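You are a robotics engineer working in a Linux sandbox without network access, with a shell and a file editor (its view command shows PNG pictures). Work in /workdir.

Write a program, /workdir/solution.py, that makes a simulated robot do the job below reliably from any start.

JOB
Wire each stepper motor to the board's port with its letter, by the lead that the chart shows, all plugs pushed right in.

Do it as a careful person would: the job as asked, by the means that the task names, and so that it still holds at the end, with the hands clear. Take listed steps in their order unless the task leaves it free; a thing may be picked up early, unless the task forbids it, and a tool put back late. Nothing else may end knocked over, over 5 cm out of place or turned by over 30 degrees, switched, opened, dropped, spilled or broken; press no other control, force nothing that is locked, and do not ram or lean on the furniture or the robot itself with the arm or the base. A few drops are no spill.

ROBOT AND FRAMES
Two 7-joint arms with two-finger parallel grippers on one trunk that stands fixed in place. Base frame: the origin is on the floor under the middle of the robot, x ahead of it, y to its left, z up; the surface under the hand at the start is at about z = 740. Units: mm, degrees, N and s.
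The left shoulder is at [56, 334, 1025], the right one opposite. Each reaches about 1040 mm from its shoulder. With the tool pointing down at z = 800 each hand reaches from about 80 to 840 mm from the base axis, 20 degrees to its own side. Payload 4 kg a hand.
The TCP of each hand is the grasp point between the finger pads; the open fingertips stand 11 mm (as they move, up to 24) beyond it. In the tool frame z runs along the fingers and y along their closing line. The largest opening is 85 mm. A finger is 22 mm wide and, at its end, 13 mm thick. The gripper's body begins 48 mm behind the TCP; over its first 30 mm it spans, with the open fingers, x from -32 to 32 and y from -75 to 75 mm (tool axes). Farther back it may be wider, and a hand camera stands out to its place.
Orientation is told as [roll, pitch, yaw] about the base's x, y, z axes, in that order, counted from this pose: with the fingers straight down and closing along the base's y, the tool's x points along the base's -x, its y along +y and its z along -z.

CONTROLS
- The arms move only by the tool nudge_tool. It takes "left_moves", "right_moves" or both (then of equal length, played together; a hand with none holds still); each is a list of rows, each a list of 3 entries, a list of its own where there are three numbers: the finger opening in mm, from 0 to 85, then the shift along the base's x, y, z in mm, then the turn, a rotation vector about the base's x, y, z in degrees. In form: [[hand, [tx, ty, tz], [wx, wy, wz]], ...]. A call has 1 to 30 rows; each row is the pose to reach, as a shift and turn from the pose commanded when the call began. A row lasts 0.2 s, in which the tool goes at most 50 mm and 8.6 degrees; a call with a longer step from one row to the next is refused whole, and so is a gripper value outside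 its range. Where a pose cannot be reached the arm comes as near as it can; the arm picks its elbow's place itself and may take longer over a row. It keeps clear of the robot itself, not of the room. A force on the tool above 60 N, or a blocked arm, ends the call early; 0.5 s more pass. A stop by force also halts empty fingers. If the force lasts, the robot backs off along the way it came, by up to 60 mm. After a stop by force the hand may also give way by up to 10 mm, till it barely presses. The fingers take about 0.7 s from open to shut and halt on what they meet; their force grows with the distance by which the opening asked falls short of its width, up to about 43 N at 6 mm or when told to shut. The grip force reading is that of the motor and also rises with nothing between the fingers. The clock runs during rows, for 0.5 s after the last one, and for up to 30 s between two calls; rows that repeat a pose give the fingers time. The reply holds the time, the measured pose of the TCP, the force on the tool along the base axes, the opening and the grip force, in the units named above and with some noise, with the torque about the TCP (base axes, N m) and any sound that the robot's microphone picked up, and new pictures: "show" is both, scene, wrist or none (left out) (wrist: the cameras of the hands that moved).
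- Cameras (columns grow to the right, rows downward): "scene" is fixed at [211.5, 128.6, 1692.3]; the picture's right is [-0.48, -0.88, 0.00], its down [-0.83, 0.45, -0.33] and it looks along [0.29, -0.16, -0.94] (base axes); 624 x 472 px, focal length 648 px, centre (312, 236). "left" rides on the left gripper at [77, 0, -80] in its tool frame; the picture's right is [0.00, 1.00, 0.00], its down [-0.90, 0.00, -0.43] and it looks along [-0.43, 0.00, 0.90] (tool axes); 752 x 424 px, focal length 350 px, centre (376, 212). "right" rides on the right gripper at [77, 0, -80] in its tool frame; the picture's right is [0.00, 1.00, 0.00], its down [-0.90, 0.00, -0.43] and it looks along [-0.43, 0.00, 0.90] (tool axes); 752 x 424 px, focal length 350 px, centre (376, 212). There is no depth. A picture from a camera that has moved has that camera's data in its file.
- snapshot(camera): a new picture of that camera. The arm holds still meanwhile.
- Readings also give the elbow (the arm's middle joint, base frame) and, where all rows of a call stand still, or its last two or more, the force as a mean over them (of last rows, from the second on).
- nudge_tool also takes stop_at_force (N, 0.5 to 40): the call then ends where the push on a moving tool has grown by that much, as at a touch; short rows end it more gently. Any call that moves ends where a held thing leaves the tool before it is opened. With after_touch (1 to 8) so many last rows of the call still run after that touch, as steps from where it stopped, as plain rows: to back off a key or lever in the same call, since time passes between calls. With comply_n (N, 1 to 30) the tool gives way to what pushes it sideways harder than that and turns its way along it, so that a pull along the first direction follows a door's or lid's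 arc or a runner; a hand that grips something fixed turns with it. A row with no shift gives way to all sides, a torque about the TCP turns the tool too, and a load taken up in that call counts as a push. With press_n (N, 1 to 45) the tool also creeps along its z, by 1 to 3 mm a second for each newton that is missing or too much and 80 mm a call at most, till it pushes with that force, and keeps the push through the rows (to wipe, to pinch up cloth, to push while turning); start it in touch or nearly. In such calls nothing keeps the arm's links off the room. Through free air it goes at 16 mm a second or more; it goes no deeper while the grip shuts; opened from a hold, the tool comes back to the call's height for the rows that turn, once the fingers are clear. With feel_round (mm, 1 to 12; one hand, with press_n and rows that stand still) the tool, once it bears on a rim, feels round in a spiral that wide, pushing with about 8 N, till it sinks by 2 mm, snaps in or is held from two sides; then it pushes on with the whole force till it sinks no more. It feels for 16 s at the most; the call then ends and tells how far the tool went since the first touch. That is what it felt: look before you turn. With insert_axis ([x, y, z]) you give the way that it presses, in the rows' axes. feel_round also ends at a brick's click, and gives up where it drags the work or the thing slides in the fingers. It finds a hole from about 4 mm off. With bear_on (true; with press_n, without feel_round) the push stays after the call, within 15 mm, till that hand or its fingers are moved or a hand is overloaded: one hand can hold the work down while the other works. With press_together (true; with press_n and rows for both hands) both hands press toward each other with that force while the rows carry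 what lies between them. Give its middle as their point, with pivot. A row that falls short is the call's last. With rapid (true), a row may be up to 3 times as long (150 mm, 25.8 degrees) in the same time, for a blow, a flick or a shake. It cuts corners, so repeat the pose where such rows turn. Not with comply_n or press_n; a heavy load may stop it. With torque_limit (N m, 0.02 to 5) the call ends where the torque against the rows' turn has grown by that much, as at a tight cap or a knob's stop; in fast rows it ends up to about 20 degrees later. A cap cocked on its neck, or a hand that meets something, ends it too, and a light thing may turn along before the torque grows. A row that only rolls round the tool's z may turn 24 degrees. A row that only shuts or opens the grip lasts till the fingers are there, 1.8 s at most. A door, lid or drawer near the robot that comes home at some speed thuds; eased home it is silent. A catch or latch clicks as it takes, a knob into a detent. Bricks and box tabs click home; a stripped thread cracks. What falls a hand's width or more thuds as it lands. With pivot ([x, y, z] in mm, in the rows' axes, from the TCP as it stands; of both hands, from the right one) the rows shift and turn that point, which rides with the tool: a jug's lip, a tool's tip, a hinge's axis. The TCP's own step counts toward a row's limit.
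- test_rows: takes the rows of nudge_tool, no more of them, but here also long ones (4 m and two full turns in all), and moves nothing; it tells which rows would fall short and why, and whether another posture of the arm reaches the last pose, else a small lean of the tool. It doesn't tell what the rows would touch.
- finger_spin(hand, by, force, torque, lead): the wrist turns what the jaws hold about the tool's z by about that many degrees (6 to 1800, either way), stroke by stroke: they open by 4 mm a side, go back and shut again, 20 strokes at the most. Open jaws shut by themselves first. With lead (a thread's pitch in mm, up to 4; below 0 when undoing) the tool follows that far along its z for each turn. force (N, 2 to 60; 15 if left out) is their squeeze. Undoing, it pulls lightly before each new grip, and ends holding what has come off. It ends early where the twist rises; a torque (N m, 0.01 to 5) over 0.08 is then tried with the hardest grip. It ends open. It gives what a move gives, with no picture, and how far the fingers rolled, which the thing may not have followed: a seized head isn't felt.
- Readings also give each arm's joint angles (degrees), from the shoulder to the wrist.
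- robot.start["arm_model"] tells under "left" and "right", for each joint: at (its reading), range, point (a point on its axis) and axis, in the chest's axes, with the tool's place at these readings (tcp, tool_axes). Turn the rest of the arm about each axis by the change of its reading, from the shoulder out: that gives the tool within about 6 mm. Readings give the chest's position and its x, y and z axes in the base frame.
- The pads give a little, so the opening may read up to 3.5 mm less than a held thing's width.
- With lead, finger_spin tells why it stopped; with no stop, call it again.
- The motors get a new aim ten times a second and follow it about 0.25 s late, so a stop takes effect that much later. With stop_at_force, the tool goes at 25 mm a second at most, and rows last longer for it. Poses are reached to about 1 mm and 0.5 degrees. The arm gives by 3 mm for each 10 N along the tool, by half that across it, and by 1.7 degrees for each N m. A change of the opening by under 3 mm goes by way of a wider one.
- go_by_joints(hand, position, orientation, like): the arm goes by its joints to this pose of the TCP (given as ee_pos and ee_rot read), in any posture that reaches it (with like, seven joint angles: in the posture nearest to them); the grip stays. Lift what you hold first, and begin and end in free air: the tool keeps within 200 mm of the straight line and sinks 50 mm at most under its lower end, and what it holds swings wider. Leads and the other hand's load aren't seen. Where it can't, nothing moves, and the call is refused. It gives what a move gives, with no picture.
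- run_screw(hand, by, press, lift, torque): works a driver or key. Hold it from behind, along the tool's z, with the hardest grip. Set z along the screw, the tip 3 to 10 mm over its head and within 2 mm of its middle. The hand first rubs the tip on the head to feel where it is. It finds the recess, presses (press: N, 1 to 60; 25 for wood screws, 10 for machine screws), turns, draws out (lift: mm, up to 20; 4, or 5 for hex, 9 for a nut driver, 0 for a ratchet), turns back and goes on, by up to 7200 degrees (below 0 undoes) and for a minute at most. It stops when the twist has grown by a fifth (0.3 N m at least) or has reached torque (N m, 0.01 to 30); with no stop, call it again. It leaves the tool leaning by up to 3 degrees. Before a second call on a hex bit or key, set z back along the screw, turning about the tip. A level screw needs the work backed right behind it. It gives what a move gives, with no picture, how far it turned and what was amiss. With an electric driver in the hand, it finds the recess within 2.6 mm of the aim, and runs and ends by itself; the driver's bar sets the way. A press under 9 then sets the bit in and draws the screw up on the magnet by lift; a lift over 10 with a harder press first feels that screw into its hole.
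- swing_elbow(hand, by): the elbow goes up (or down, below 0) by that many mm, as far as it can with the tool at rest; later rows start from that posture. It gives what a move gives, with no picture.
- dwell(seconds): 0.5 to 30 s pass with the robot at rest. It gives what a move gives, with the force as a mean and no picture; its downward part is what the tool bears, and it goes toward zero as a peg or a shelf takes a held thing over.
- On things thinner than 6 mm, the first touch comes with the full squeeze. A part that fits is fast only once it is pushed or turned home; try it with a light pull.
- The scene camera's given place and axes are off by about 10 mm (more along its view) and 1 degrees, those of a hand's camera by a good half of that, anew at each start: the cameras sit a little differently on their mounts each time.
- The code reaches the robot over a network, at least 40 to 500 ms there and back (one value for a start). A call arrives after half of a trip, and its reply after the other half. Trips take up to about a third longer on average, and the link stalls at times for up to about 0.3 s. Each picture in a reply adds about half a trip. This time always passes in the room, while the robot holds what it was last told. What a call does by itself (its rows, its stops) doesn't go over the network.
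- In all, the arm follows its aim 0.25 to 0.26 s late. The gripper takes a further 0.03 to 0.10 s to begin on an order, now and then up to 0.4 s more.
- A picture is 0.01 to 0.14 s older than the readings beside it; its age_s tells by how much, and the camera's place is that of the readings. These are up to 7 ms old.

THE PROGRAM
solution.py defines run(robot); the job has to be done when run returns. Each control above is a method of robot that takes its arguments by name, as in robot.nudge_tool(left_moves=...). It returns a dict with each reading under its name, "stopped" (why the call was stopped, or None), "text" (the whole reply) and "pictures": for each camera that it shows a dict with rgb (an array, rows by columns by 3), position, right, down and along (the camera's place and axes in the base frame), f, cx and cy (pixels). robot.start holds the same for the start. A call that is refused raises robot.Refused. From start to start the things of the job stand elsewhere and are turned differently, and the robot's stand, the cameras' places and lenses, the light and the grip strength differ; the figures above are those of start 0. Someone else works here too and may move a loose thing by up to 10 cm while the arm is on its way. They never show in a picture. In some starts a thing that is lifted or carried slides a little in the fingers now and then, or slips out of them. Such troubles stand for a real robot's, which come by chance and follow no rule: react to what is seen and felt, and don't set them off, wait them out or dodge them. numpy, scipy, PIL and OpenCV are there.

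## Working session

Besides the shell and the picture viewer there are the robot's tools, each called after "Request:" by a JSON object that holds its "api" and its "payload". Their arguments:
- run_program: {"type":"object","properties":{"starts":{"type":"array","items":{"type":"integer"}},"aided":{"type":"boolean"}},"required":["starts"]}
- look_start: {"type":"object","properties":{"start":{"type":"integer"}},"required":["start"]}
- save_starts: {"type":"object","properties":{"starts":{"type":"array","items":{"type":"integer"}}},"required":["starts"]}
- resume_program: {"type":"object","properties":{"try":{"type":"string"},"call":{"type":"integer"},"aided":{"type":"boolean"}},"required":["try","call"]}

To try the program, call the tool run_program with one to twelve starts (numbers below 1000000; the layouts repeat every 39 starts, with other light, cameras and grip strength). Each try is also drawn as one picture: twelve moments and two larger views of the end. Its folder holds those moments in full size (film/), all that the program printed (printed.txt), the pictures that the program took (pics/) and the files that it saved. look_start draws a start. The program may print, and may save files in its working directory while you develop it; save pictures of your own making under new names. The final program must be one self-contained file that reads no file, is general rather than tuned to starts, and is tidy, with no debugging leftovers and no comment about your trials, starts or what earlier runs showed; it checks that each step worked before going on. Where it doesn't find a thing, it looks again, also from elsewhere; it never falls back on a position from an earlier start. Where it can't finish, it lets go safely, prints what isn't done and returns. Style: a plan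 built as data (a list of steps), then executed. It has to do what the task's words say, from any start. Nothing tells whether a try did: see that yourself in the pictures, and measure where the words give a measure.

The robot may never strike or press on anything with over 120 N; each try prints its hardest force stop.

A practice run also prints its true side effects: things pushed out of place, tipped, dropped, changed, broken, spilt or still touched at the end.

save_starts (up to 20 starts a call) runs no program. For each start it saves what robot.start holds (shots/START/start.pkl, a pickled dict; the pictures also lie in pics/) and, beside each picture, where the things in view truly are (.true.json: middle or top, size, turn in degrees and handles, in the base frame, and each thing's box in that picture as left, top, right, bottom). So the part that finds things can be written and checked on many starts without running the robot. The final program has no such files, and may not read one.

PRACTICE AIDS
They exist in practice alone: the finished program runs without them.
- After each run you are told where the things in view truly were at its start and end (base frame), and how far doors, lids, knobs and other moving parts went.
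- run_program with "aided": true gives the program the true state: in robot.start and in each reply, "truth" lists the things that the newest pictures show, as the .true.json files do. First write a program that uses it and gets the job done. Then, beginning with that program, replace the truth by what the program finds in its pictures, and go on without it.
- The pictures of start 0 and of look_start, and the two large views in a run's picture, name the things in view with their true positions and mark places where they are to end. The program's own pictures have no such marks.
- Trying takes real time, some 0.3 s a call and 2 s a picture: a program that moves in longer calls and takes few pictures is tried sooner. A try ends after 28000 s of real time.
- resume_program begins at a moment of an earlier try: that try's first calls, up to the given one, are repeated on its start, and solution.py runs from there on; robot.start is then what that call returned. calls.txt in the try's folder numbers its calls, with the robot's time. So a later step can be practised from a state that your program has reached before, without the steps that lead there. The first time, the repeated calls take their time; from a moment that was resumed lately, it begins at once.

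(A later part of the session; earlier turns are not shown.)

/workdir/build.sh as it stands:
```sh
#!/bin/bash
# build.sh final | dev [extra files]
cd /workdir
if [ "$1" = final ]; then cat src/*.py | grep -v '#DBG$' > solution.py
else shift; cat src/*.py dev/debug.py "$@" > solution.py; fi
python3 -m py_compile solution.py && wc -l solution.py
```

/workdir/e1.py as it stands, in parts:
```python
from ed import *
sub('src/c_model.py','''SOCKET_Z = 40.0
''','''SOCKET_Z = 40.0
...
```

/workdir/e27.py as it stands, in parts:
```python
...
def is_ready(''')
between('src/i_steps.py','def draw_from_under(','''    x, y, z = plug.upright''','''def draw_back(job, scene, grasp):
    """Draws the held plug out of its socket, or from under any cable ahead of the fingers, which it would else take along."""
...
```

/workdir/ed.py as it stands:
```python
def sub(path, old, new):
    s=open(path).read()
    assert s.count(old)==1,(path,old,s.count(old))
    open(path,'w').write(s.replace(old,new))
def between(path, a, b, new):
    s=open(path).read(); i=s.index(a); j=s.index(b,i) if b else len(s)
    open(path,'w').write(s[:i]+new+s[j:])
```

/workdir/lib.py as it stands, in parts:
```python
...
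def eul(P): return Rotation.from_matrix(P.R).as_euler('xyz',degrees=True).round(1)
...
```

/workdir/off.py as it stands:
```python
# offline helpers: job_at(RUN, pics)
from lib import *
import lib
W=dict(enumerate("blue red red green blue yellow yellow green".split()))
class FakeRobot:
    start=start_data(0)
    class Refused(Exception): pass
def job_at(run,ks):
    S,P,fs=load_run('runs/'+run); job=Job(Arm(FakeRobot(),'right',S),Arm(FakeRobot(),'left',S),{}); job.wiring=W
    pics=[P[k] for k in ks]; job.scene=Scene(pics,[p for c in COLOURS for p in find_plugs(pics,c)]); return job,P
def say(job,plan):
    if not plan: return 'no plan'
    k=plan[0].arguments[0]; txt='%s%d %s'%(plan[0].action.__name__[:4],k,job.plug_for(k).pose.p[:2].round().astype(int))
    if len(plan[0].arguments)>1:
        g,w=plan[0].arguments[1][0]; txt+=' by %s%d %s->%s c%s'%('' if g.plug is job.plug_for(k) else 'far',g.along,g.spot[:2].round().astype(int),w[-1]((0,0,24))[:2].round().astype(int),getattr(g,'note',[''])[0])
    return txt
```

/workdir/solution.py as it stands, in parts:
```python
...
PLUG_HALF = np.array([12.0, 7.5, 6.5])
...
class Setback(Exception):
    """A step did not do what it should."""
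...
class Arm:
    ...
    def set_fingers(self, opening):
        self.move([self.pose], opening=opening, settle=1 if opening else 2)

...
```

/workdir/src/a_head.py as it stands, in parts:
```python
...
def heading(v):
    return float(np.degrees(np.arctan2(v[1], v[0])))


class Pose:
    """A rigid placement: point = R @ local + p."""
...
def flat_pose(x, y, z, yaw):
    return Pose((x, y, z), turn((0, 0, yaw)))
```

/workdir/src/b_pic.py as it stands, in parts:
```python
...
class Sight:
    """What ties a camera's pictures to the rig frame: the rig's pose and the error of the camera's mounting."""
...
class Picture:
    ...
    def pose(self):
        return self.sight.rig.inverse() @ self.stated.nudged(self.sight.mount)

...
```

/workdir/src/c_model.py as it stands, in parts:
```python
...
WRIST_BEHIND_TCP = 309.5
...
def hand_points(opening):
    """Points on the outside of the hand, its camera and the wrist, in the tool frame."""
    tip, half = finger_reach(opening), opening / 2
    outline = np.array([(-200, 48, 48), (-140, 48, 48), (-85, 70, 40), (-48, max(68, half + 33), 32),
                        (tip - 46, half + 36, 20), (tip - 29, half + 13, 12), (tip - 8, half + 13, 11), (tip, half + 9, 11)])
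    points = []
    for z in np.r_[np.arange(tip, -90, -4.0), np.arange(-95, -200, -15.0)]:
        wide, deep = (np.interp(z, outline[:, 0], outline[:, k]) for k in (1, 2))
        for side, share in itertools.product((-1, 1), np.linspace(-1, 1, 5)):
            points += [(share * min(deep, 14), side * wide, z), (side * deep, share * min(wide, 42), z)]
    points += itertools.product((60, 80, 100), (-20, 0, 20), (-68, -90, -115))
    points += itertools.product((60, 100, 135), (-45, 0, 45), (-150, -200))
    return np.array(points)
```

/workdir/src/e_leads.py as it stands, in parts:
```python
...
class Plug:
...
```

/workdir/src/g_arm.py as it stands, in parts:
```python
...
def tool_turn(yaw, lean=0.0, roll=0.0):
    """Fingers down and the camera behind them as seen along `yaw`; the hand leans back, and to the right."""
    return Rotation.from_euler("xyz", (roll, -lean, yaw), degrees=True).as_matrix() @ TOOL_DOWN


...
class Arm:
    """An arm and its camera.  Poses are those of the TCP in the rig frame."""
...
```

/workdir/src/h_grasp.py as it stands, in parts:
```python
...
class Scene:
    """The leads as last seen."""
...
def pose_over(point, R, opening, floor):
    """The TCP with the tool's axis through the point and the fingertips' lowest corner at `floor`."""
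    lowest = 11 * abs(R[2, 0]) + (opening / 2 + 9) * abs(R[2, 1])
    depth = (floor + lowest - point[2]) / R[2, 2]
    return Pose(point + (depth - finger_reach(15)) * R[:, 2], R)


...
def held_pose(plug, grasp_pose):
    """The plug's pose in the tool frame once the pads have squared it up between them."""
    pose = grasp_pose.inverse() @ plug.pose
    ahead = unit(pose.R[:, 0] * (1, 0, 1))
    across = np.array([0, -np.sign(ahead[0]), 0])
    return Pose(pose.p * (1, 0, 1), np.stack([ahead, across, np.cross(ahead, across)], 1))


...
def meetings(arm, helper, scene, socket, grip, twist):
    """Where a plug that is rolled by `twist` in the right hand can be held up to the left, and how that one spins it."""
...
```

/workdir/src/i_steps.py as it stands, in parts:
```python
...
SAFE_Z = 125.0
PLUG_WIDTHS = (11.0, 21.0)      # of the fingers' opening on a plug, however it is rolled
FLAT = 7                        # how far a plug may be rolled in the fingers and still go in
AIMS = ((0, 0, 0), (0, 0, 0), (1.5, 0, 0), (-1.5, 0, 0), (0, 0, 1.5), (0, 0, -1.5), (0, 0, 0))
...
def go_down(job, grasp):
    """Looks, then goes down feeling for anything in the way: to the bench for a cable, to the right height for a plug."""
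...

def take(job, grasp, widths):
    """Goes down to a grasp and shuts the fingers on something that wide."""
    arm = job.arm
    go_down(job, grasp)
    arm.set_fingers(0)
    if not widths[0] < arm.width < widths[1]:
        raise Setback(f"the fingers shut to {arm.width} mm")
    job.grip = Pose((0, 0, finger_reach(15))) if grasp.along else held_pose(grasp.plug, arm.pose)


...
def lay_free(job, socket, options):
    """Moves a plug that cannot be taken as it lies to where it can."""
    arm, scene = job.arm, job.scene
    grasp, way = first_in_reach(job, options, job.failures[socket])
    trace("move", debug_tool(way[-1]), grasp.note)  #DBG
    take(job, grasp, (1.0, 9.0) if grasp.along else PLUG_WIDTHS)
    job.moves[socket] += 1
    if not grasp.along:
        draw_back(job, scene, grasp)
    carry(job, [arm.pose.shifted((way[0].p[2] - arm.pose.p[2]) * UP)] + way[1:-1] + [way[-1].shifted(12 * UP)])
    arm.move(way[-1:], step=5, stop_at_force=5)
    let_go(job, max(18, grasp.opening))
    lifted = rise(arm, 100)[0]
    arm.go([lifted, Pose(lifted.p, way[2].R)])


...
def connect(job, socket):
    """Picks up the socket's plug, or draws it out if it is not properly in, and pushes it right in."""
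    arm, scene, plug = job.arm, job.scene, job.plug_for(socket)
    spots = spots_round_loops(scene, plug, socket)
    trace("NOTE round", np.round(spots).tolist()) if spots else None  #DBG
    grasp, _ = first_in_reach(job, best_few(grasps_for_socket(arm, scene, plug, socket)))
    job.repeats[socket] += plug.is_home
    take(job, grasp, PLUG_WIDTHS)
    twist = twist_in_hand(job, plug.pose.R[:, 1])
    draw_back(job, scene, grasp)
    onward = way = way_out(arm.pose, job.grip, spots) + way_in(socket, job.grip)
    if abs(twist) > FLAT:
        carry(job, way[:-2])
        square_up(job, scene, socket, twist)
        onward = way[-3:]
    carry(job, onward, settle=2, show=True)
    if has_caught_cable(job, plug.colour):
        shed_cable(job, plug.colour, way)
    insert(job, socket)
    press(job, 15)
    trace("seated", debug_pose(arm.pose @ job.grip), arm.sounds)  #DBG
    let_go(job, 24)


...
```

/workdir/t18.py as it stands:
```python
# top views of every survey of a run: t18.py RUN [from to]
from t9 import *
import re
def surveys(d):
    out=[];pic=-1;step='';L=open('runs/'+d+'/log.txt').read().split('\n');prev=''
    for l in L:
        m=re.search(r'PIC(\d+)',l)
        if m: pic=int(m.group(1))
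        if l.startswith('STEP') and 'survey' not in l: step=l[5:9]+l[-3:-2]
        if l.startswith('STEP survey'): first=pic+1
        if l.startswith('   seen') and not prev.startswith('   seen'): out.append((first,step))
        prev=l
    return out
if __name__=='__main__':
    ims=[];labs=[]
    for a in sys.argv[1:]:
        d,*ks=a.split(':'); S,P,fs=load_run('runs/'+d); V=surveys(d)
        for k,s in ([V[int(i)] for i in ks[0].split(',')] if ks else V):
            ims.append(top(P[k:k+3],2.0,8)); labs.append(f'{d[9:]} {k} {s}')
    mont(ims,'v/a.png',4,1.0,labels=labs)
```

```bash
cd /workdir; cat > e28.py <<'E'
from ed import *
sub('src/c_model.py','''    points += itertools.product((60, 100, 135), (-45, 0, 45), (-150, -200))
''','''    points += itertools.product((60, 100, 135), (-45, 0, 45), (-150, -200))
    points += itertools.product((-62, 0, 62), (-62, 0, 62), (-WRIST_BEHIND_TCP + 50, -WRIST_BEHIND_TCP - 50))
''')
E
python3 e28.py; grep -h "^calibrated" runs/0{16,17,20,25,28,31}_*/log.txt | python3 -c "
import sys,re,numpy as np
m=[min(map(float,re.search(r'\[(.*?)\]',l).group(1).split())) for l in sys.stdin]; print(len(m),np.sort(m)[:8],np.median(m))"
cat > t37.py <<'E'
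from off import *
import collections
class FR(FakeRobot): pass
rigs={}
for f in sorted(glob.glob('runs/0[123]*/log.pkl')):
    L=pickle.load(open(f,'rb'))[-1]; P=Pose(*L['rig']); rigs[(round(P.p[0]/15),round(P.p[1]/15),round(heading(P.R[:,0])/10))]=P
print(len(rigs))
sc=Scene([],[])
for key,P in rigs.items():
    S=Sight(P); a,h=Arm(FakeRobot(),'right',S),Arm(FakeRobot(),'left',S); out=[]
    for s in range(8):
        o=[]
        for lean in (0,8,16):
            pl=Plug('red',flat_pose(0,-150,6.5,90),1.7)
            grip=held_pose(pl,pose_over(pl.pose((-3.5,0,0)),tool_turn(90,lean),24,1))
            m=list(itertools.islice(meetings(a,h,sc,s,grip,89),12)); o.append((len(m),m[0][0] if m else None))
        out.append('/'.join(str(n) for n,_ in o)+(' y%d p%d'%(eul(o[1][1])[2],-eul(o[1][1])[1]) if o[1][1] else ''))
    print(P.p[:2].round(),round(heading(P.R[:,0])),out)
E
python3 t37.py
```

```text
72 [0.72 0.76 0.78 0.79 0.8  0.8  0.82 0.82] 0.85
18
[610. 157.] -45 ['12/12/12 y90 p50', '12/12/12 y90 p50', '12/12/12 y90 p50', '12/12/12 y90 p50', '12/12/12 y90 p50', '12/12/12 y120 p35', '12/12/12 y120 p35', '12/12/12 y120 p35']
[ 493. -270.] -90 ['12/12/12 y90 p50', '12/12/12 y165 p35', '12/12/12 y165 p35', '12/12/12 y165 p35', '12/12/12 y165 p35', '12/12/12 y150 p35', '12/12/12 y150 p35', '12/12/12 y150 p20']
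[575.  51.] -45 ['12/12/12 y90 p35', '12/12/12 y90 p35', '12/12/12 y90 p35', '12/12/12 y90 p35', '12/12/12 y90 p35', '12/12/12 y120 p35', '12/12/12 y120 p35', '12/12/12 y120 p35']
[574. 193.] -45 ['12/12/12 y90 p50', '12/12/12 y90 p50', '12/12/12 y90 p50', '12/12/12 y90 p50', '12/12/12 y90 p50', '12/12/12 y90 p50', '12/12/12 y120 p35', '12/12/12 y120 p35']
[611. 158.] -45 ['12/12/12 y90 p50', '12/12/12 y90 p50', '12/12/12 y90 p50', '12/12/12 y90 p50', '12/12/12 y90 p50', '12/12/12 y120 p35', '12/12/12 y120 p35', '12/12/12 y135 p35']
[610. 157.] -45 ['12/12/12 y90 p50', '12/12/12 y90 p50', '12/12/12 y90 p50', '12/12/12 y90 p50', '12/12/12 y90 p50', '12/12/12 y120 p35', '12/12/12 y120 p35', '12/12/12 y120 p35']
[575.  51.] -45 ['12/12/12 y90 p35', '12/12/12 y90 p35', '12/12/12 y90 p35', '12/12/12 y90 p35', '12/12/12 y90 p35', '12/12/12 y120 p35', '12/12/12 y120 p35', '12/12/12 y120 p35']
[575. -19.] -45 ['12/12/12 y120 p35', '12/12/12 y120 p35', '12/12/12 y90 p35', '12/12/12 y90 p35', '12/12/12 y120 p35', '12/12/12 y120 p35', '12/12/12 y120 p35', '12/12/12 y135 p35']
[610.  16.] -45 ['12/12/12 y90 p35', '12/12/12 y90 p35', '12/12/12 y90 p35', '12/12/12 y90 p50', '12/12/12 y120 p35', '12/12/12 y120 p35', '12/12/12 y120 p35', '12/12/12 y135 p35']
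[575. 122.] -45 ['12/12/12 y90 p50', '12/12/12 y90 p50', '12/12/12 y90 p50', '12/12/12 y90 p50', '12/12/12 y90 p50', '12/12/12 y90 p50', '12/12/12 y120 p35', '12/12/12 y120 p35']
[610.  87.] -45 ['12/12/12 y90 p50', '12/12/12 y90 p50', '12/12/12 y90 p50', '12/12/12 y90 p50', '12/12/12 y90 p50', '12/12/12 y120 p35', '12/12/12 y120 p35', '12/12/12 y135 p35']
[575. -19.] -45 ['12/12/12 y120 p35', '12/12/12 y120 p35', '12/12/12 y90 p35', '12/12/12 y90 p35', '12/12/12 y120 p35', '12/12/12 y120 p35', '12/12/12 y120 p35', '12/12/12 y135 p35']
[610. 158.] -45 ['12/12/12 y90 p50', '12/12/12 y90 p50', '12/12/12 y90 p50', '12/12/12 y90 p50', '12/12/12 y90 p50', '12/12/12 y120 p35', '12/12/12 y120 p35', '12/12/12 y120 p35']
[610.  86.] -45 ['12/12/12 y90 p50', '12/12/12 y90 p50', '12/12/12 y90 p50', '12/12/12 y90 p50', '12/12/12 y120 p35', '12/12/12 y120 p35', '12/12/12 y120 p35', '12/12/12 y135 p35']
[575. 122.] -45 ['12/12/12 y90 p50', '12/12/12 y90 p50', '12/12/12 y90 p50', '12/12/12 y90 p50', '12/12/12 y90 p50', '12/12/12 y90 p50', '12/12/12 y120 p35', '12/12/12 y120 p35']
[610. -54.] -45 ['12/12/12 y120 p35', '12/12/12 y120 p35', '12/12/12 y90 p35', '12/12/12 y120 p35', '12/12/12 y120 p35', '12/12/12 y120 p35', '12/12/12 y120 p35', '12/12/12 y135 p35']
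[610.  16.] -45 ['12/12/12 y90 p35', '12/12/12 y90 p35', '12/12/12 y90 p35', '12/12/12 y90 p50', '12/12/12 y120 p35', '12/12/12 y120 p35', '12/12/12 y120 p35', '12/12/12 y135 p35']
[575. 193.] -45 ['12/12/12 y90 p50', '12/12/12 y90 p50', '12/12/12 y90 p50', '12/12/12 y90 p50', '12/12/12 y90 p50', '12/12/12 y90 p50', '12/12/12 y120 p35', '12/12/12 y120 p35']
```

```bash
cd /workdir; python3 t18.py 031_start268 031_start272; for r in 268 272; do echo == $r; grep -n -E "STEP|NOTE|SETBACK|pop|^move|^order" runs/031_start$r/log.txt | grep -v "STEP survey" | grep -v review | cut -c1-130 | uniq -f1; done
```

```text
== 268
1:STEP park_left_hand ()
3:STEP find_rig ()
4:NOTE rig 0.52
5:STEP measure_rig ()
13:STEP read_wiring ()
30:order 18.1 (6, 5, 4, 0, 7, 3, 1, 2) {1, 2, 3, 5, 6, 7}
31:STEP rake_out (0,)
53:order 15.7 (1, 2, 0, 4, 6, 5, 3, 7) {0, 1, 2, 3, 5, 6, 7}
54:NOTE stage 5 5.7 2.6
55:STEP lay_free (5,)
56:move [-168.7, -213.8, 27.8] y-172.6 l10.0 r0.0 (np.float64(2.12), True)
82:order 15.6 (0, 4, 6, 5, 7, 3, 1, 2) {0, 2, 3, 5, 6, 7}
83:NOTE stage 2 12.4 2.6
84:STEP connect (0,)
117:order 9.1 (4, 6, 5, 7, 3, 1, 2) {2, 3, 4, 5, 6, 7}
118:NOTE stage 2 12.4 2.6
119:STEP connect (4,)
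152:order 14.8 (6, 5, 7, 3, 1, 2) {2, 3, 5, 6, 7}
153:NOTE stage 2 12.4 3.2
154:STEP connect (6,)
178:NOTE doubtful ['red']
193:order 8.8 (5, 7, 3, 1, 2) {2, 3, 5, 7}
194:NOTE stage 2 12.6 3.2
195:STEP connect (5,)
228:order 14.0 (7, 3, 1, 2) {1, 2, 3, 7}
229:NOTE stage 2 12.6 4.0
230:STEP connect (7,)
264:order 9.1 (3, 1, 2) {1, 2, 3}
265:NOTE stage 2 12.5 4.1
266:STEP connect (3,)
300:order 14.4 (1, 2) {1, 2}
301:NOTE stage 2 12.7 4.4
302:STEP connect (1,)
335:order 12.9 (2,) set()
336:NOTE stage 2 11.8 5.9
337:NOTE lenient 2
338:order 12.9 (2,) set()
339:NOTE stage 2 11.8 5.9
340:NOTE lenient 2
341:STEP lay_free (2,)
342:move [-151.5, -225.5, 31.9] y179.7 l-0.0 r0.0 (np.float64(24.69), True)
351:      t387.2 [-151.1, -225.2, 44.2] y179.8 l0.2 r0.2 F [-0.0, 0.1, 0.5] o 2.0 q [24, 65, -65, 89, -118, -68, 33]   ['heard: po
368:order 17.6 (1, 2) {1, 2}
369:NOTE stage 2 8.0 6.3
370:STEP lay_free (2,)
371:move [40.0, -195.3, 27.8] y13.1 l10.0 r0.0 (np.float64(3.15), True)
398:order 13.0 (1, 2) {1, 2}
399:STEP connect (1,)
439:order 6.2 (2,) {2}
440:STEP connect (2,)
472:order 0.0 () set()
474:STEP clear_hand ()
== 272
1:STEP park_left_hand ()
3:STEP find_rig ()
4:NOTE rig 0.59
5:STEP measure_rig ()
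13:STEP read_wiring ()
30:order 18.0 (0, 4, 1, 2, 5, 6, 7, 3) {0, 1, 2, 3, 4, 5, 6, 7}
31:NOTE stage 5 5.4 2.0
32:STEP lay_free (5,)
33:move [-168.7, -188.3, 27.8] y177.3 l10.0 r0.0 (np.float64(1.12), True)
60:order 15.8 (0, 4, 1, 2, 5, 6, 7, 3) {0, 1, 2, 3, 4, 5, 6, 7}
61:STEP connect (0,)
94:order 10.5 (4, 1, 2, 5, 6, 7, 3) {1, 2, 3, 4, 5, 6, 7}
95:STEP connect (4,)
128:order 14.9 (6, 5, 7, 3, 1, 2) {1, 2, 3, 5, 6, 7}
129:NOTE stage 1 2.9 2.6
130:order 14.9 (6, 5, 7, 3, 1, 2) {1, 2, 3, 5, 6, 7}
131:NOTE stage 1 2.9 2.6
132:STEP lay_free (1,)
133:move [-210.3, -107.2, 26.3] y164.6 l-0.0 r0.0 (np.float64(0.58), True)
159:order 14.6 (6, 5, 7, 3, 1, 2) {1, 2, 3, 5, 6, 7}
160:NOTE stage 2 4.4 2.6
161:STEP lay_free (2,)
162:move [197.3, -222.1, 27.8] y-6.1 l10.0 r-0.0 (np.float64(7.63), True)
188:order 17.8 (6, 5, 7, 3, 1, 2) {2, 3, 5, 6}
189:NOTE stage 1 5.1 3.5
190:STEP lay_free (1,)
191:move [41.3, -71.0, 25.3] y170.9 l-0.0 r0.0 (np.float64(10.92), True)
217:order 15.9 (7, 3, 1, 2, 5, 6) {1, 2, 3, 5, 6, 7}
218:NOTE stage 1 4.1 3.3
219:STEP lay_free (1,)
220:move [269.5, -210.7, 27.8] y-59.8 l10.0 r0.0 (np.float64(10.44), False)
247:order 16.7 (7, 3, 1, 2, 5, 6) {1, 2, 3, 5, 6, 7}
248:NOTE stage 6 4.1 2.1
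249:STEP lay_free (6,)
250:move [189.8, -119.7, 27.8] y9.4 l10.0 r0.0 (np.float64(4.87), True)
276:order 16.6 (7, 3, 1, 2, 5, 6) {1, 2, 3, 5, 6, 7}
277:STEP connect (7,)
310:order 11.6 (3, 1, 2, 5, 6) {1, 2, 3, 5, 6}
311:STEP connect (3,)
344:order 17.9 (1, 2, 5, 6) {1, 2, 5, 6}
345:STEP connect (1,)
347:NOTE slide [-36.   4.  -0.]
355:      t393.0 [-125.7, -37.0, 60.9] y89.9 l0.1 r0.1 F [0.3, 0.2, -0.5] o 16.5 q [27, 62, -48, 70, -134, -67, -31] PIC54  ['hear
379:order 8.4 (2, 5, 6, 4) {2, 5, 6}
381:STEP rake_out (4,)
403:order 11.0 (2, 5, 6, 4) {2, 4, 5, 6}
404:NOTE stage 4 4.8 3.5
405:STEP lay_free (4,)
406:move [-64.8, -206.7, 25.3] y164.6 l-0.0 r0.0 (np.float64(6.8), True)
432:order 7.8 (2, 4, 5, 6) {2, 4, 5, 6}
433:STEP connect (2,)
467:order 8.3 (4, 5, 6) {4, 5, 6}
468:STEP connect (4,)
501:order 12.6 (5, 6) {5, 6}
502:STEP connect (5,)
503:NOTE round [[-105.0, -208.0, 62.0]]
536:order 7.4 (6,) {6}
537:STEP connect (6,)
569:order 0.0 () set()
571:STEP clear_hand ()
```

View /workdir/v/a.png

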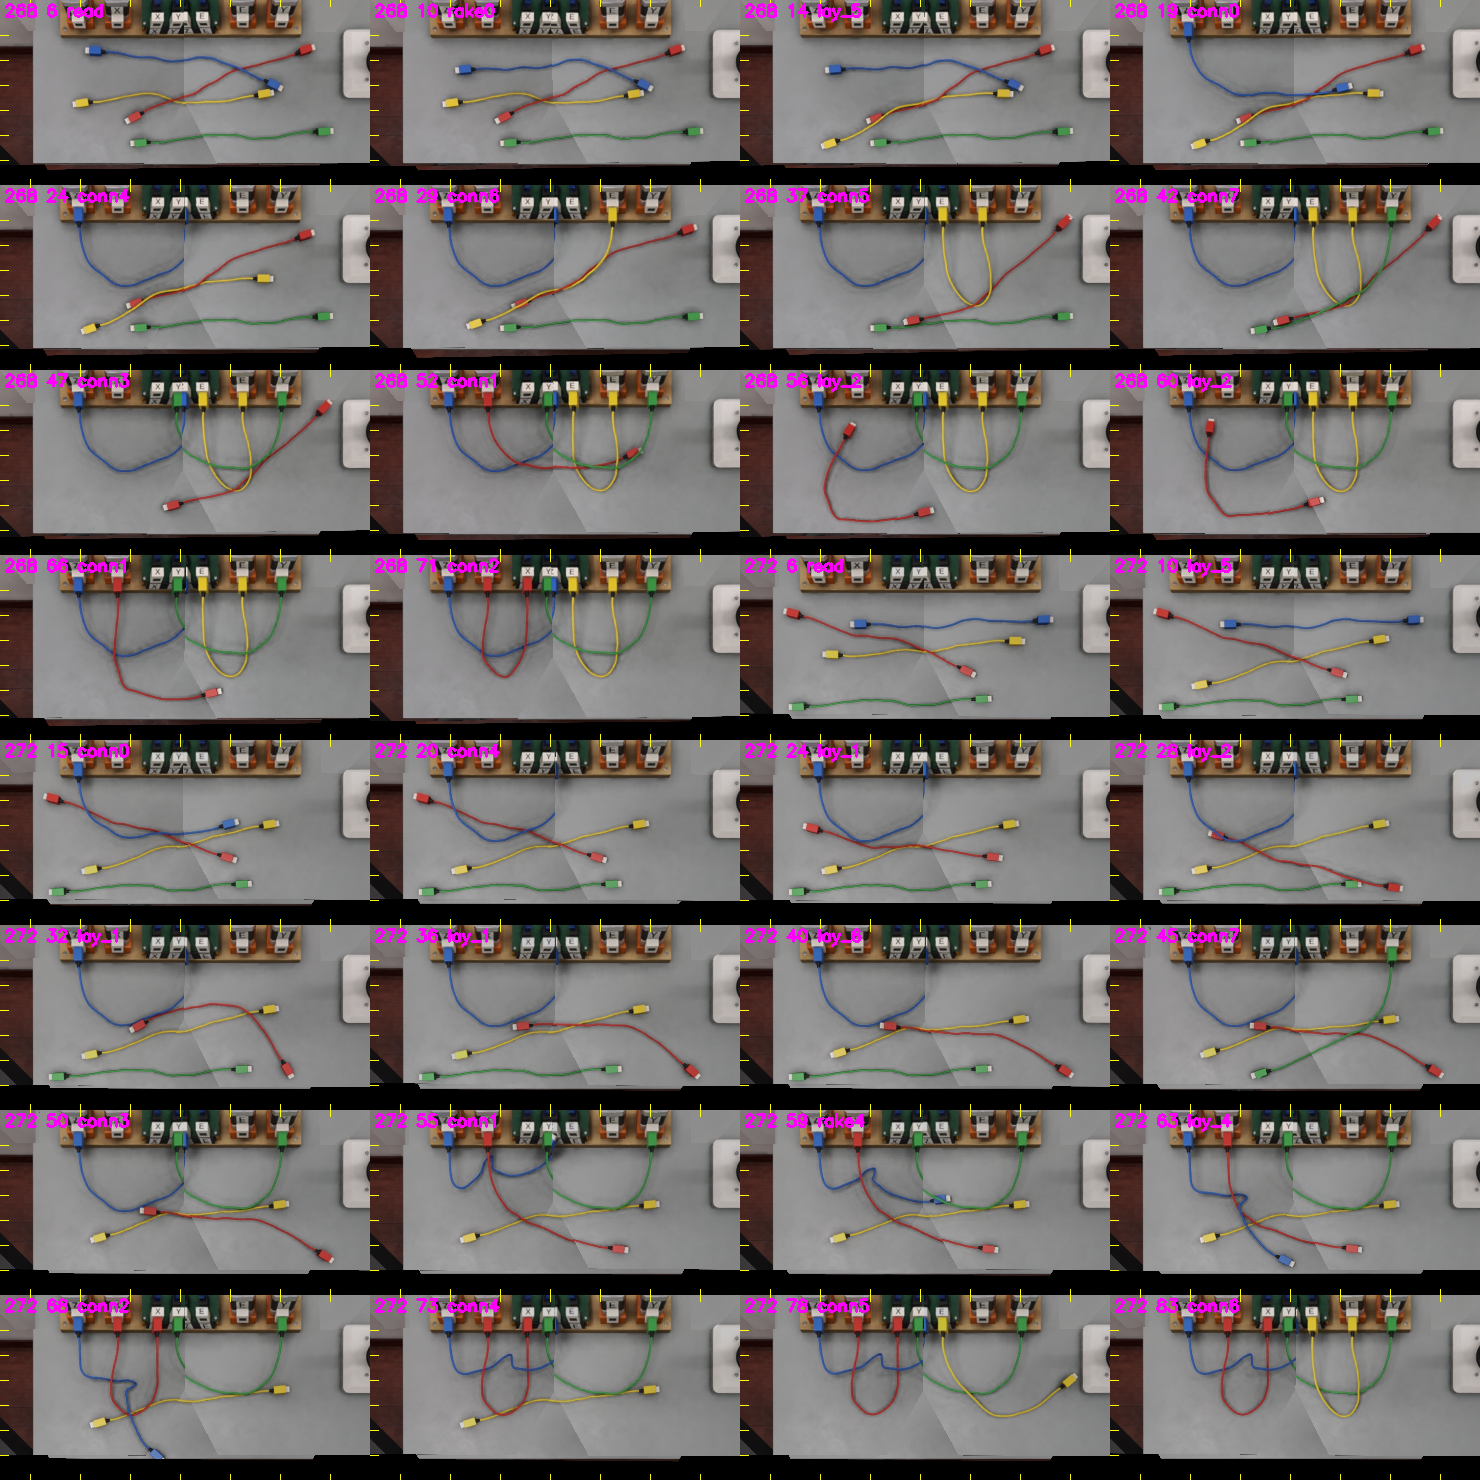

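```bash
cd /workdir; cat > t38.py <<'E'
import glob,re,collections,numpy as np
num=lambda s:[float(x) for x in re.findall(r'-?\d+\.?\d*',s)]
rows=[]
for f in sorted(glob.glob('runs/0*/log.txt')):
    if int(f[5:8]) not in (16,17,20,25,26,28,31) and int(f[5:8])<35: continue
    T=open(f).read().split('STEP ')
    for b in T:
        if not b.startswith(('connect','lay_free')): continue
        L=b.split('\n')
        g=next((l for l in L if l.startswith('grasp')),None); c=next((l for l in L if l.startswith('closer')),None)
        d=next((i for i,l in enumerate(L) if l.startswith('down')),None)
        if not g or not c or 'cable' in c or d is None or ' o ' not in L[d+1]: continue
        w=float(L[d+1].split(' o ')[1].split()[0]); roll=num(c)[-3]; groll=float(g.split(' r')[-1].split()[0]) if 0 else float(re.search(r' r(-?\d+\.\d)',g).group(1))
        rows.append((f[5:-8],L[0],w,roll,groll,'slide' in b,'pop' in b,'SETBACK' in b,'shed' in b,'meet' in b, b.count('pushed (')))
W=np.array([r[2] for r in rows]); print(len(W),np.histogram(W,[0,11,14,14.5,15,15.5,16,16.5,17,18,22])[0])
for r in rows:
    if r[2]>15.9 or r[6]: print(r)
print(sum(r[5] for r in rows))
E
python3 t38.py; sed -n 345,357p runs/031_start272/log.txt | cut -c1-200
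```

```text
796 [  6  37   4 228 447  60  10   2   0   2]
('016_start110', 'connect (5,)', 15.3, -1.9, 0.0, False, True, True, False, False, 0)
('016_start84', 'connect (5,)', 2.9, -0.6, -9.0, False, True, True, False, False, 0)
('016_start84', 'connect (5,)', 14.8, -2.1, 0.0, False, True, False, True, False, 1)
('016_start94', 'connect (2,)', 16.0, 0.9, -9.0, False, False, False, True, False, 1)
('017_start134', 'connect (0,)', 16.2, -4.5, -9.0, False, False, False, True, False, 1)
('017_start134', 'connect (2,)', 15.4, 0.6, 0.0, False, True, False, True, False, 1)
('017_start138', 'connect (6,)', 16.0, 3.4, 9.0, False, False, False, True, False, 1)
('017_start141', 'connect (4,)', 15.6, 2.7, 9.0, False, True, False, True, False, 1)
('020_start168', 'connect (5,)', 16.6, -11.6, 9.0, False, False, True, False, False, 0)
('020_start172', 'connect (2,)', 16.0, -0.3, -9.0, False, False, False, True, False, 1)
('020_start173', 'connect (0,)', 16.0, -5.4, -9.0, False, False, False, True, False, 1)
('020_start176', 'connect (0,)', 16.2, -4.0, -9.0, False, False, False, True, False, 1)
('025_start199', 'lay_free (5,)', 16.2, -2.8, -9.0, False, False, False, False, False, 0)
('025_start203', 'lay_free (4,)', 15.6, 1.5, 0.0, False, True, False, False, False, 0)
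('025_start213', 'connect (7,)', 19.6, 4.4, 0.0, False, False, True, False, False, 0)
('025_start213', 'connect (7,)', 19.6, -0.4, 0.0, False, False, True, False, False, 0)
('025_start213', 'lay_free (7,)', 16.0, -8.0, 0.0, False, False, False, False, False, 0)
('028_start263', 'connect (5,)', 15.4, -4.2, 0.0, False, True, True, True, False, 1)
('031_start272', 'connect (1,)', 16.5, -2.2, 0.0, True, True, False, True, False, 1)
('031_start279', 'lay_free (4,)', 16.2, 2.7, 9.0, False, False, False, False, False, 0)
('031_start285', 'connect (5,)', 16.1, -18.0, 9.0, False, False, False, True, False, 1)
20
STEP connect (1,)
grasp red [-57.7, -131.7, 29.1] y173.9 l-0.0 r0.0 24 0.0 6.18
NOTE slide [-36.   4.  -0.]
      t377.2 [-95.1, -130.0, 73.1] y173.7 l-0.1 r-0.2 F [-0.2, 0.2, -0.4] o 24.3 q [11, 61, -66, 92, -120, -68, 38] PIC53  
closer red 1.76 [3.2 2.6] [0.92 0.83 0.87 0.66] ([-60.9, -131.6, 6.4], [-2.2, 2.4, 174.5])
      t378.3 [-92.3, -127.4, 58.5] y174.2 l0.1 r0.2 F [-0.2, -0.8, 0.3] o 24.3 q [11, 63, -65, 91, -119, -68, 39]   
      t379.5 [-92.6, -128.1, 47.4] y173.7 l-0.1 r-0.4 F [0.2, 0.4, -0.4] o 24.3 q [11, 64, -65, 92, -117, -67, 36]   
      t382.6 [-57.3, -132.5, 28.5] y173.7 l0.1 r0.1 F [0.4, -0.7, 0.4] o 24.3 q [8, 66, -64, 93, -116, -65, 40]   
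down [ 0.1 -0.5 -0.6]
      t388.6 [-57.5, -132.6, 28.7] y174.2 l0.1 r0.1 F [0.0, 0.1, 0.7] o 16.5 q [7, 66, -64, 93, -116, -65, 40]   
      t393.0 [-125.7, -37.0, 60.9] y89.9 l0.1 r0.1 F [0.3, 0.2, -0.5] o 16.5 q [27, 62, -48, 70, -134, -67, -31] PIC54  ['heard: pop']
in hand ([-1.1, -0.0, -0.6], [-0.2, 2.2, -0.0]) [0.69] [-2.3 -0.  22.8]
      t394.0 [-125.1, -31.4, 62.8] y90.0 l2.4 r0.3 F [-0.1, 0.6, -0.3] o 16.5 q [26, 61, -48, 71, -133, -65, -32]   
```

```bash
cd /workdir; cat > t39.py <<'E'
import glob,re,collections,numpy as np
rows=[]
for f in sorted(glob.glob('runs/0*/log.txt')):
    if int(f[5:8]) not in (17,20,25,26,28,31) and int(f[5:8])<35: continue
    L=[l.strip() for l in open(f) if l.startswith(('STEP lay','STEP conn','STEP rake','NOTE stage','order','move','NOTE lenient','SETBACK'))]
    for i,l in enumerate(L):
        if l.startswith('STEP lay') and L[i-1].startswith('NOTE stage') and L[i-1].split()[2]==l[-3] and L[i+1].startswith('move') and L[i+2].startswith('order'):
            before=float(next(x for x in L[i::-1] if x.startswith('order')).split()[1]); after=float(L[i+2].split()[1])
            left,moved=map(float,L[i-1].split()[3:5]); cost=float(re.search(r'float64\((-?[\d.]+)',L[i+1]).group(1))
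            rows.append((f[5:-8],int(l[-3]),left,moved,cost,round(before-after,1),'True' in L[i+1]))
rows.sort(key=lambda r:r[4]-r[2])
A=np.array([r[2:6] for r in rows]); d=A[:,2]-A[:,0]
for a,b in ((-20,-3),(-3,-1),(-1,1),(1,2),(2,3),(3,4.5),(4.5,20)):
    k=(d>=a)&(d<b); print(a,b,k.sum(),'gain mean %.1f'%A[k,3].mean(),'neg share %.2f'%(A[k,3]<=0).mean())
for r in rows[-30:]: print(r)
E
python3 t39.py
```

```text
-20 -3 52 gain mean 1.1 neg share 0.27
-3 -1 33 gain mean 1.3 neg share 0.15
-1 1 19 gain mean -0.3 neg share 0.42
1 2 9 gain mean 0.8 neg share 0.22
2 3 8 gain mean 0.5 neg share 0.38
3 4.5 9 gain mean -0.1 neg share 0.67
4.5 20 11 gain mean 1.6 neg share 0.18
('020_start181', 3, 7.2, 2.0, 9.09, 0.7, True)
('017_start141', 5, 4.8, 2.6, 6.71, -0.5, True)
('031_start272', 4, 4.8, 3.5, 6.8, 3.2, True)
('020_start177', 5, 3.5, 2.2, 5.56, -0.3, True)
('025_start200', 2, 3.0, 2.6, 5.13, -0.7, True)
('017_start142', 5, 6.9, 2.8, 9.13, 0.8, True)
('031_start285', 2, 3.4, 2.5, 5.69, 0.5, True)
('025_start199', 5, 5.6, 2.5, 7.99, 1.4, True)
('017_start123', 6, 3.4, 2.5, 5.94, 2.6, True)
('026_start57', 2, 5.1, 2.0, 7.73, -3.2, True)
('028_start257', 5, 3.7, 3.2, 6.86, 2.5, True)
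('031_start285', 1, 4.6, 2.0, 7.8, 0.6, True)
('031_start272', 2, 4.4, 2.6, 7.63, -3.2, True)
('020_start180', 5, 5.6, 2.0, 9.01, -1.5, True)
('025_start221', 2, 4.8, 2.0, 8.31, 0.0, True)
('020_start181', 3, 4.6, 2.0, 8.24, -1.1, True)
('031_start279', 4, 5.6, 2.0, 9.51, -0.2, True)
('028_start261', 3, 3.6, 2.0, 7.55, 2.1, True)
('028_start249', 2, 4.5, 2.5, 8.65, -0.5, True)
('028_start257', 1, 4.2, 2.0, 9.01, 2.6, True)
('017_start149', 5, 7.9, 7.4, 13.29, 0.7, True)
('025_start213', 2, 3.7, 2.0, 9.22, 4.2, True)
('031_start272', 1, 5.1, 3.5, 10.92, 1.9, True)
('031_start272', 1, 4.1, 3.3, 10.44, -0.8, False)
('020_start168', 2, 3.4, 2.5, 9.96, 1.3, True)
('025_start221', 3, 4.2, 3.3, 11.09, 3.6, False)
('020_start178', 2, 6.4, 2.0, 13.61, 1.6, True)
('025_start231', 3, 3.3, 2.0, 11.93, 3.5, False)
('025_start196', 3, 3.0, 2.0, 13.18, 1.6, False)
('025_start213', 2, 2.5, 2.0, 13.71, -3.0, False)
```

```bash
cd /workdir; cat > e29.py <<'E'
from ed import *
between('src/i_steps.py','def take(','''    job.grip = Pose((0, 0, finger''','''def take(job, grasp):
    """Goes down to a grasp and shuts the fingers, which then have to be as far apart as a cable or a plug is wide."""
    arm = job.arm
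    go_down(job, grasp)
    arm.set_fingers(0)
    least, most = CABLE_WIDTHS if grasp.along else PLUG_WIDTHS
    if not least < arm.width < most:
        raise Setback(f"the fingers shut to {arm.width} mm")
    if any(grasp.entry) and abs(grasp.plug.pose.R[2, 1]) < 0.15 and arm.width > 2 * PLUG_HALF[1] + 1.1:
        raise Setback("a cable is pinched beside the plug")
''')
sub('src/i_steps.py','take(job, grasp, (1.0, 9.0) if grasp.along else PLUG_WIDTHS)','take(job, grasp)')
sub('src/i_steps.py','take(job, grasp, PLUG_WIDTHS)','take(job, grasp)')
sub('src/i_steps.py','''PLUG_WIDTHS = (11.0, 21.0)      # of the fingers' opening on a plug, however it is rolled
''','''CABLE_WIDTHS = (1.0, 9.0)       # of the fingers' opening on a cable
PLUG_WIDTHS = (11.0, 21.0)      # and on a plug, however it is rolled
''')
E
python3 e29.py; ./build.sh final; awk 'length>125{print FNR": "length}' solution.py | wc -l;  awk 'length>120' solution.py | wc -l; awk 'length>125{print FNR": "$0}' solution.py; python3 -m pyflakes solution.py 2>&1 | head; python3 - <<'E'
import ast,re,collections
s=open('/workdir/solution.py').read(); t=ast.parse(s)
names=[n.name for n in ast.walk(t) if isinstance(n,(ast.FunctionDef,ast.ClassDef))]+[x.id for n in t.body if isinstance(n,ast.Assign) for tg in n.targets for x in ast.walk(tg) if isinstance(x,ast.Name)]
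print([n for n in names if len(re.findall(r'\b'+n+r'\b',s))<2])
for f in ast.walk(t):
    if isinstance(f,ast.FunctionDef):
        st={n.id for n in ast.walk(f) if isinstance(n,ast.Name) and isinstance(n.ctx,ast.Store)}|{a.arg for a in f.args.args}
        ld={n.id for n in ast.walk(f) if isinstance(n,ast.Name) and isinstance(n.ctx,ast.Load)}
        u=st-ld-{'_','self'}
        if u: print(f.name,u)
print(re.findall(r'.*(?:trace\(|debug|DBG|\.note\b).*',s))
E
```

```text
1874 solution.py
17
47
649:             total += size * np.array([cv2.matchTemplate(patch, letter_template(c), cv2.TM_CCOEFF_NORMED).max() for c in LETTERS])
773:             [float(self.opening), (R @ (pose.p - start.p)).tolist(), (R @ turn_of(pose.R @ start.R.T)).tolist()] for pose in poses]}
815:                 return self.note(self.robot.go_by_joints(hand=self.hand, position=aim.p.tolist(), orientation=angles.tolist(),
952:         cost = abs(lean - 10) / 12 + abs(roll) / 4 + abs(back - 3.5) / 3 + (24 - opening) / 4 + about / 120 + max(0, 170 - bite) / 40
958:                 grasps.append(Grasp(plug, pose, opening, cost + max(0, 4 - room) + (2 + abs(slide) / 12) * bool(slide), 0.0, entry))
972:             cost = 1.5 + lean / 15 + abs(yaw - 90) / 200 + (18 - opening) / 5 + max(0, 5 - room) / 2 + max(0, line[k, 2] - 9) / 6
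1031:     for x, z, yaw, pitch, last in itertools.product((0, -50, 50, -100, 100), (100, 130), range(90, 181, 15), (20, 35, 50), (-90, 90)):
1033:         options.append((abs(x) / 40 + z / 30 + yaw / 25 + abs(pitch - 35) / 20 + abs(last - first) / 45, held, (first, last)))
1106:     costs = min(grasp.distance_to(plug), 200) / 40 + np.linalg.norm(shifts, axis=1) / 80 + np.maximum(0, beyond(held + shifts) - 30) / 3
1110:         costs += np.maximum(0, after - max(before, grasp.distance_to(end) - 85)) / 2 + np.maximum(0, min(before, 110) - after) / 4 \
1170:         if arm.reaches(way[0]) and all(finger_room(pose, 0, lead_points(scene.wired())) > 0 for pose in in_steps(grasp.pose, way, 8)):
1177:     places = np.clip([(SOCKET_X[partner] + side * x, y) for x, y in ((200, -205), (170, -210), (225, -180), (245, -150))], *FREE_AREA)
1386:     """Draws the held plug out of its socket, or from under any cable ahead of the fingers, which it would else take along."""
1700:     """For the sockets of one lead, wired in this order ahead of the `later` colours: how awkward places are for their plugs."""
1767:     """The steps that begin with this socket: a move of its plug, or of one beside it, if that is called for; or the wiring."""
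1817:             pairs.append((nearest(np.r_[plug.pose([(20, 0, 0), (0, 0, 0)]), plug.cable[:5]], lead_points([other])).mean(), socket, other))
1858:         print("Not done:", ", ".join(f"the {job.wiring[socket]} plug in {job.names[socket]}" for socket in open_sockets(job)))
python3.13: No module named pyflakes
['run', '__matmul__', '__call__']
look_closer {'level'}
['            if not self.note(self.robot.nudge_tool(**self.rows(start, part), **shown, **options)):', '                return self.note(self.robot.go_by_joints(hand=self.hand, position=aim.p.tolist(), orientation=angles.tolist(),']
```

```bash
cd /workdir && ls && cat build.sh && wc -l src/*.py solution.py && awk 'length>120 {print FILENAME": "FNR": "length}' src/*.py | head -80
```

```text
__pycache__
ba0.py
base.py
build.sh
cache
cachescenes.py
colstat.py
cs.py
dev
e1.py
e10.py
e11.py
e12.py
e13.py
e14.py
e15.py
e16.py
e17.py
e18.py
e19.py
e2.py
e20.py
e21.py
e22.py
e23.py
e24.py
e25.py
e26.py
e27.py
e28.py
e29.py
e3.py
e4.py
e5.py
e6.py
e7.py
e8.py
e9.py
ed.py
exp_common.py
fitdims.py
fitplug.py
g.py
geo.py
lib.py
mont.py
off.py
pairs.pkl
pairs.py
pics
rigs.pkl
runs
seq.sh
shots
show.sh
sl.sh
solution.py
src
src_014
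src_017
src_020
src_025
src_028
src_031
start0
t1.py
t10.py
t11.py
t12.py
t13.py
t14.py
t15.py
t16.py
t17.py
t18.py
t19.py
t2.py
t20.py
t21.py
t22.py
t23.py
t24.py
t25.py
t26.py
t27.py
t28.py
t29.py
t3.py
t30.py
t31.py
t32.py
t33.py
t34.py
t35.py
t36.py
t37.py
t38.py
t39.py
t4.py
t5.py
t6.py
t7.py
t8.py
t9.py
v
v.py
#!/bin/bash
# build.sh final | dev [extra files]
cd /workdir
if [ "$1" = final ]; then cat src/*.py | grep -v '#DBG$' > solution.py
else shift; cat src/*.py dev/debug.py "$@" > solution.py; fi
python3 -m py_compile solution.py && wc -l solution.py
    81 src/a_head.py
   103 src/b_pic.py
   115 src/c_model.py
   127 src/d_fit.py
   189 src/e_leads.py
    87 src/f_read.py
   128 src/g_arm.py
   364 src/h_grasp.py
   437 src/i_steps.py
   276 src/j_plan.py
  1874 solution.py
  3781 total
src/c_model.py: 21: 123
src/c_model.py: 104: 125
src/d_fit.py: 93: 121
src/e_leads.py: 59: 121
src/e_leads.py: 65: 125
src/e_leads.py: 111: 121
src/e_leads.py: 155: 122
src/f_read.py: 34: 129
src/g_arm.py: 73: 132
src/g_arm.py: 77: 123
src/g_arm.py: 116: 126
src/h_grasp.py: 10: 122
src/h_grasp.py: 45: 123
src/h_grasp.py: 103: 122
src/h_grasp.py: 125: 133
src/h_grasp.py: 130: 122
src/h_grasp.py: 131: 132
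src/h_grasp.py: 145: 129
src/h_grasp.py: 202: 121
src/h_grasp.py: 204: 134
src/h_grasp.py: 206: 126
src/h_grasp.py: 249: 124
src/h_grasp.py: 279: 136
src/h_grasp.py: 283: 132
src/h_grasp.py: 324: 124
src/h_grasp.py: 344: 134
src/h_grasp.py: 351: 134
src/i_steps.py: 5: 122
src/i_steps.py: 39: 121
src/i_steps.py: 87: 136
src/i_steps.py: 98: 121
src/i_steps.py: 156: 136
src/i_steps.py: 166: 122
src/i_steps.py: 172: 122
src/i_steps.py: 173: 125
src/i_steps.py: 207: 126
src/i_steps.py: 227: 123
src/i_steps.py: 242: 123
src/i_steps.py: 339: 123
src/j_plan.py: 97: 128
src/j_plan.py: 100: 121
src/j_plan.py: 108: 122
src/j_plan.py: 129: 121
src/j_plan.py: 133: 180
src/j_plan.py: 138: 124
src/j_plan.py: 166: 127
src/j_plan.py: 173: 121
src/j_plan.py: 190: 124
src/j_plan.py: 217: 138
src/j_plan.py: 248: 121
src/j_plan.py: 260: 126
```

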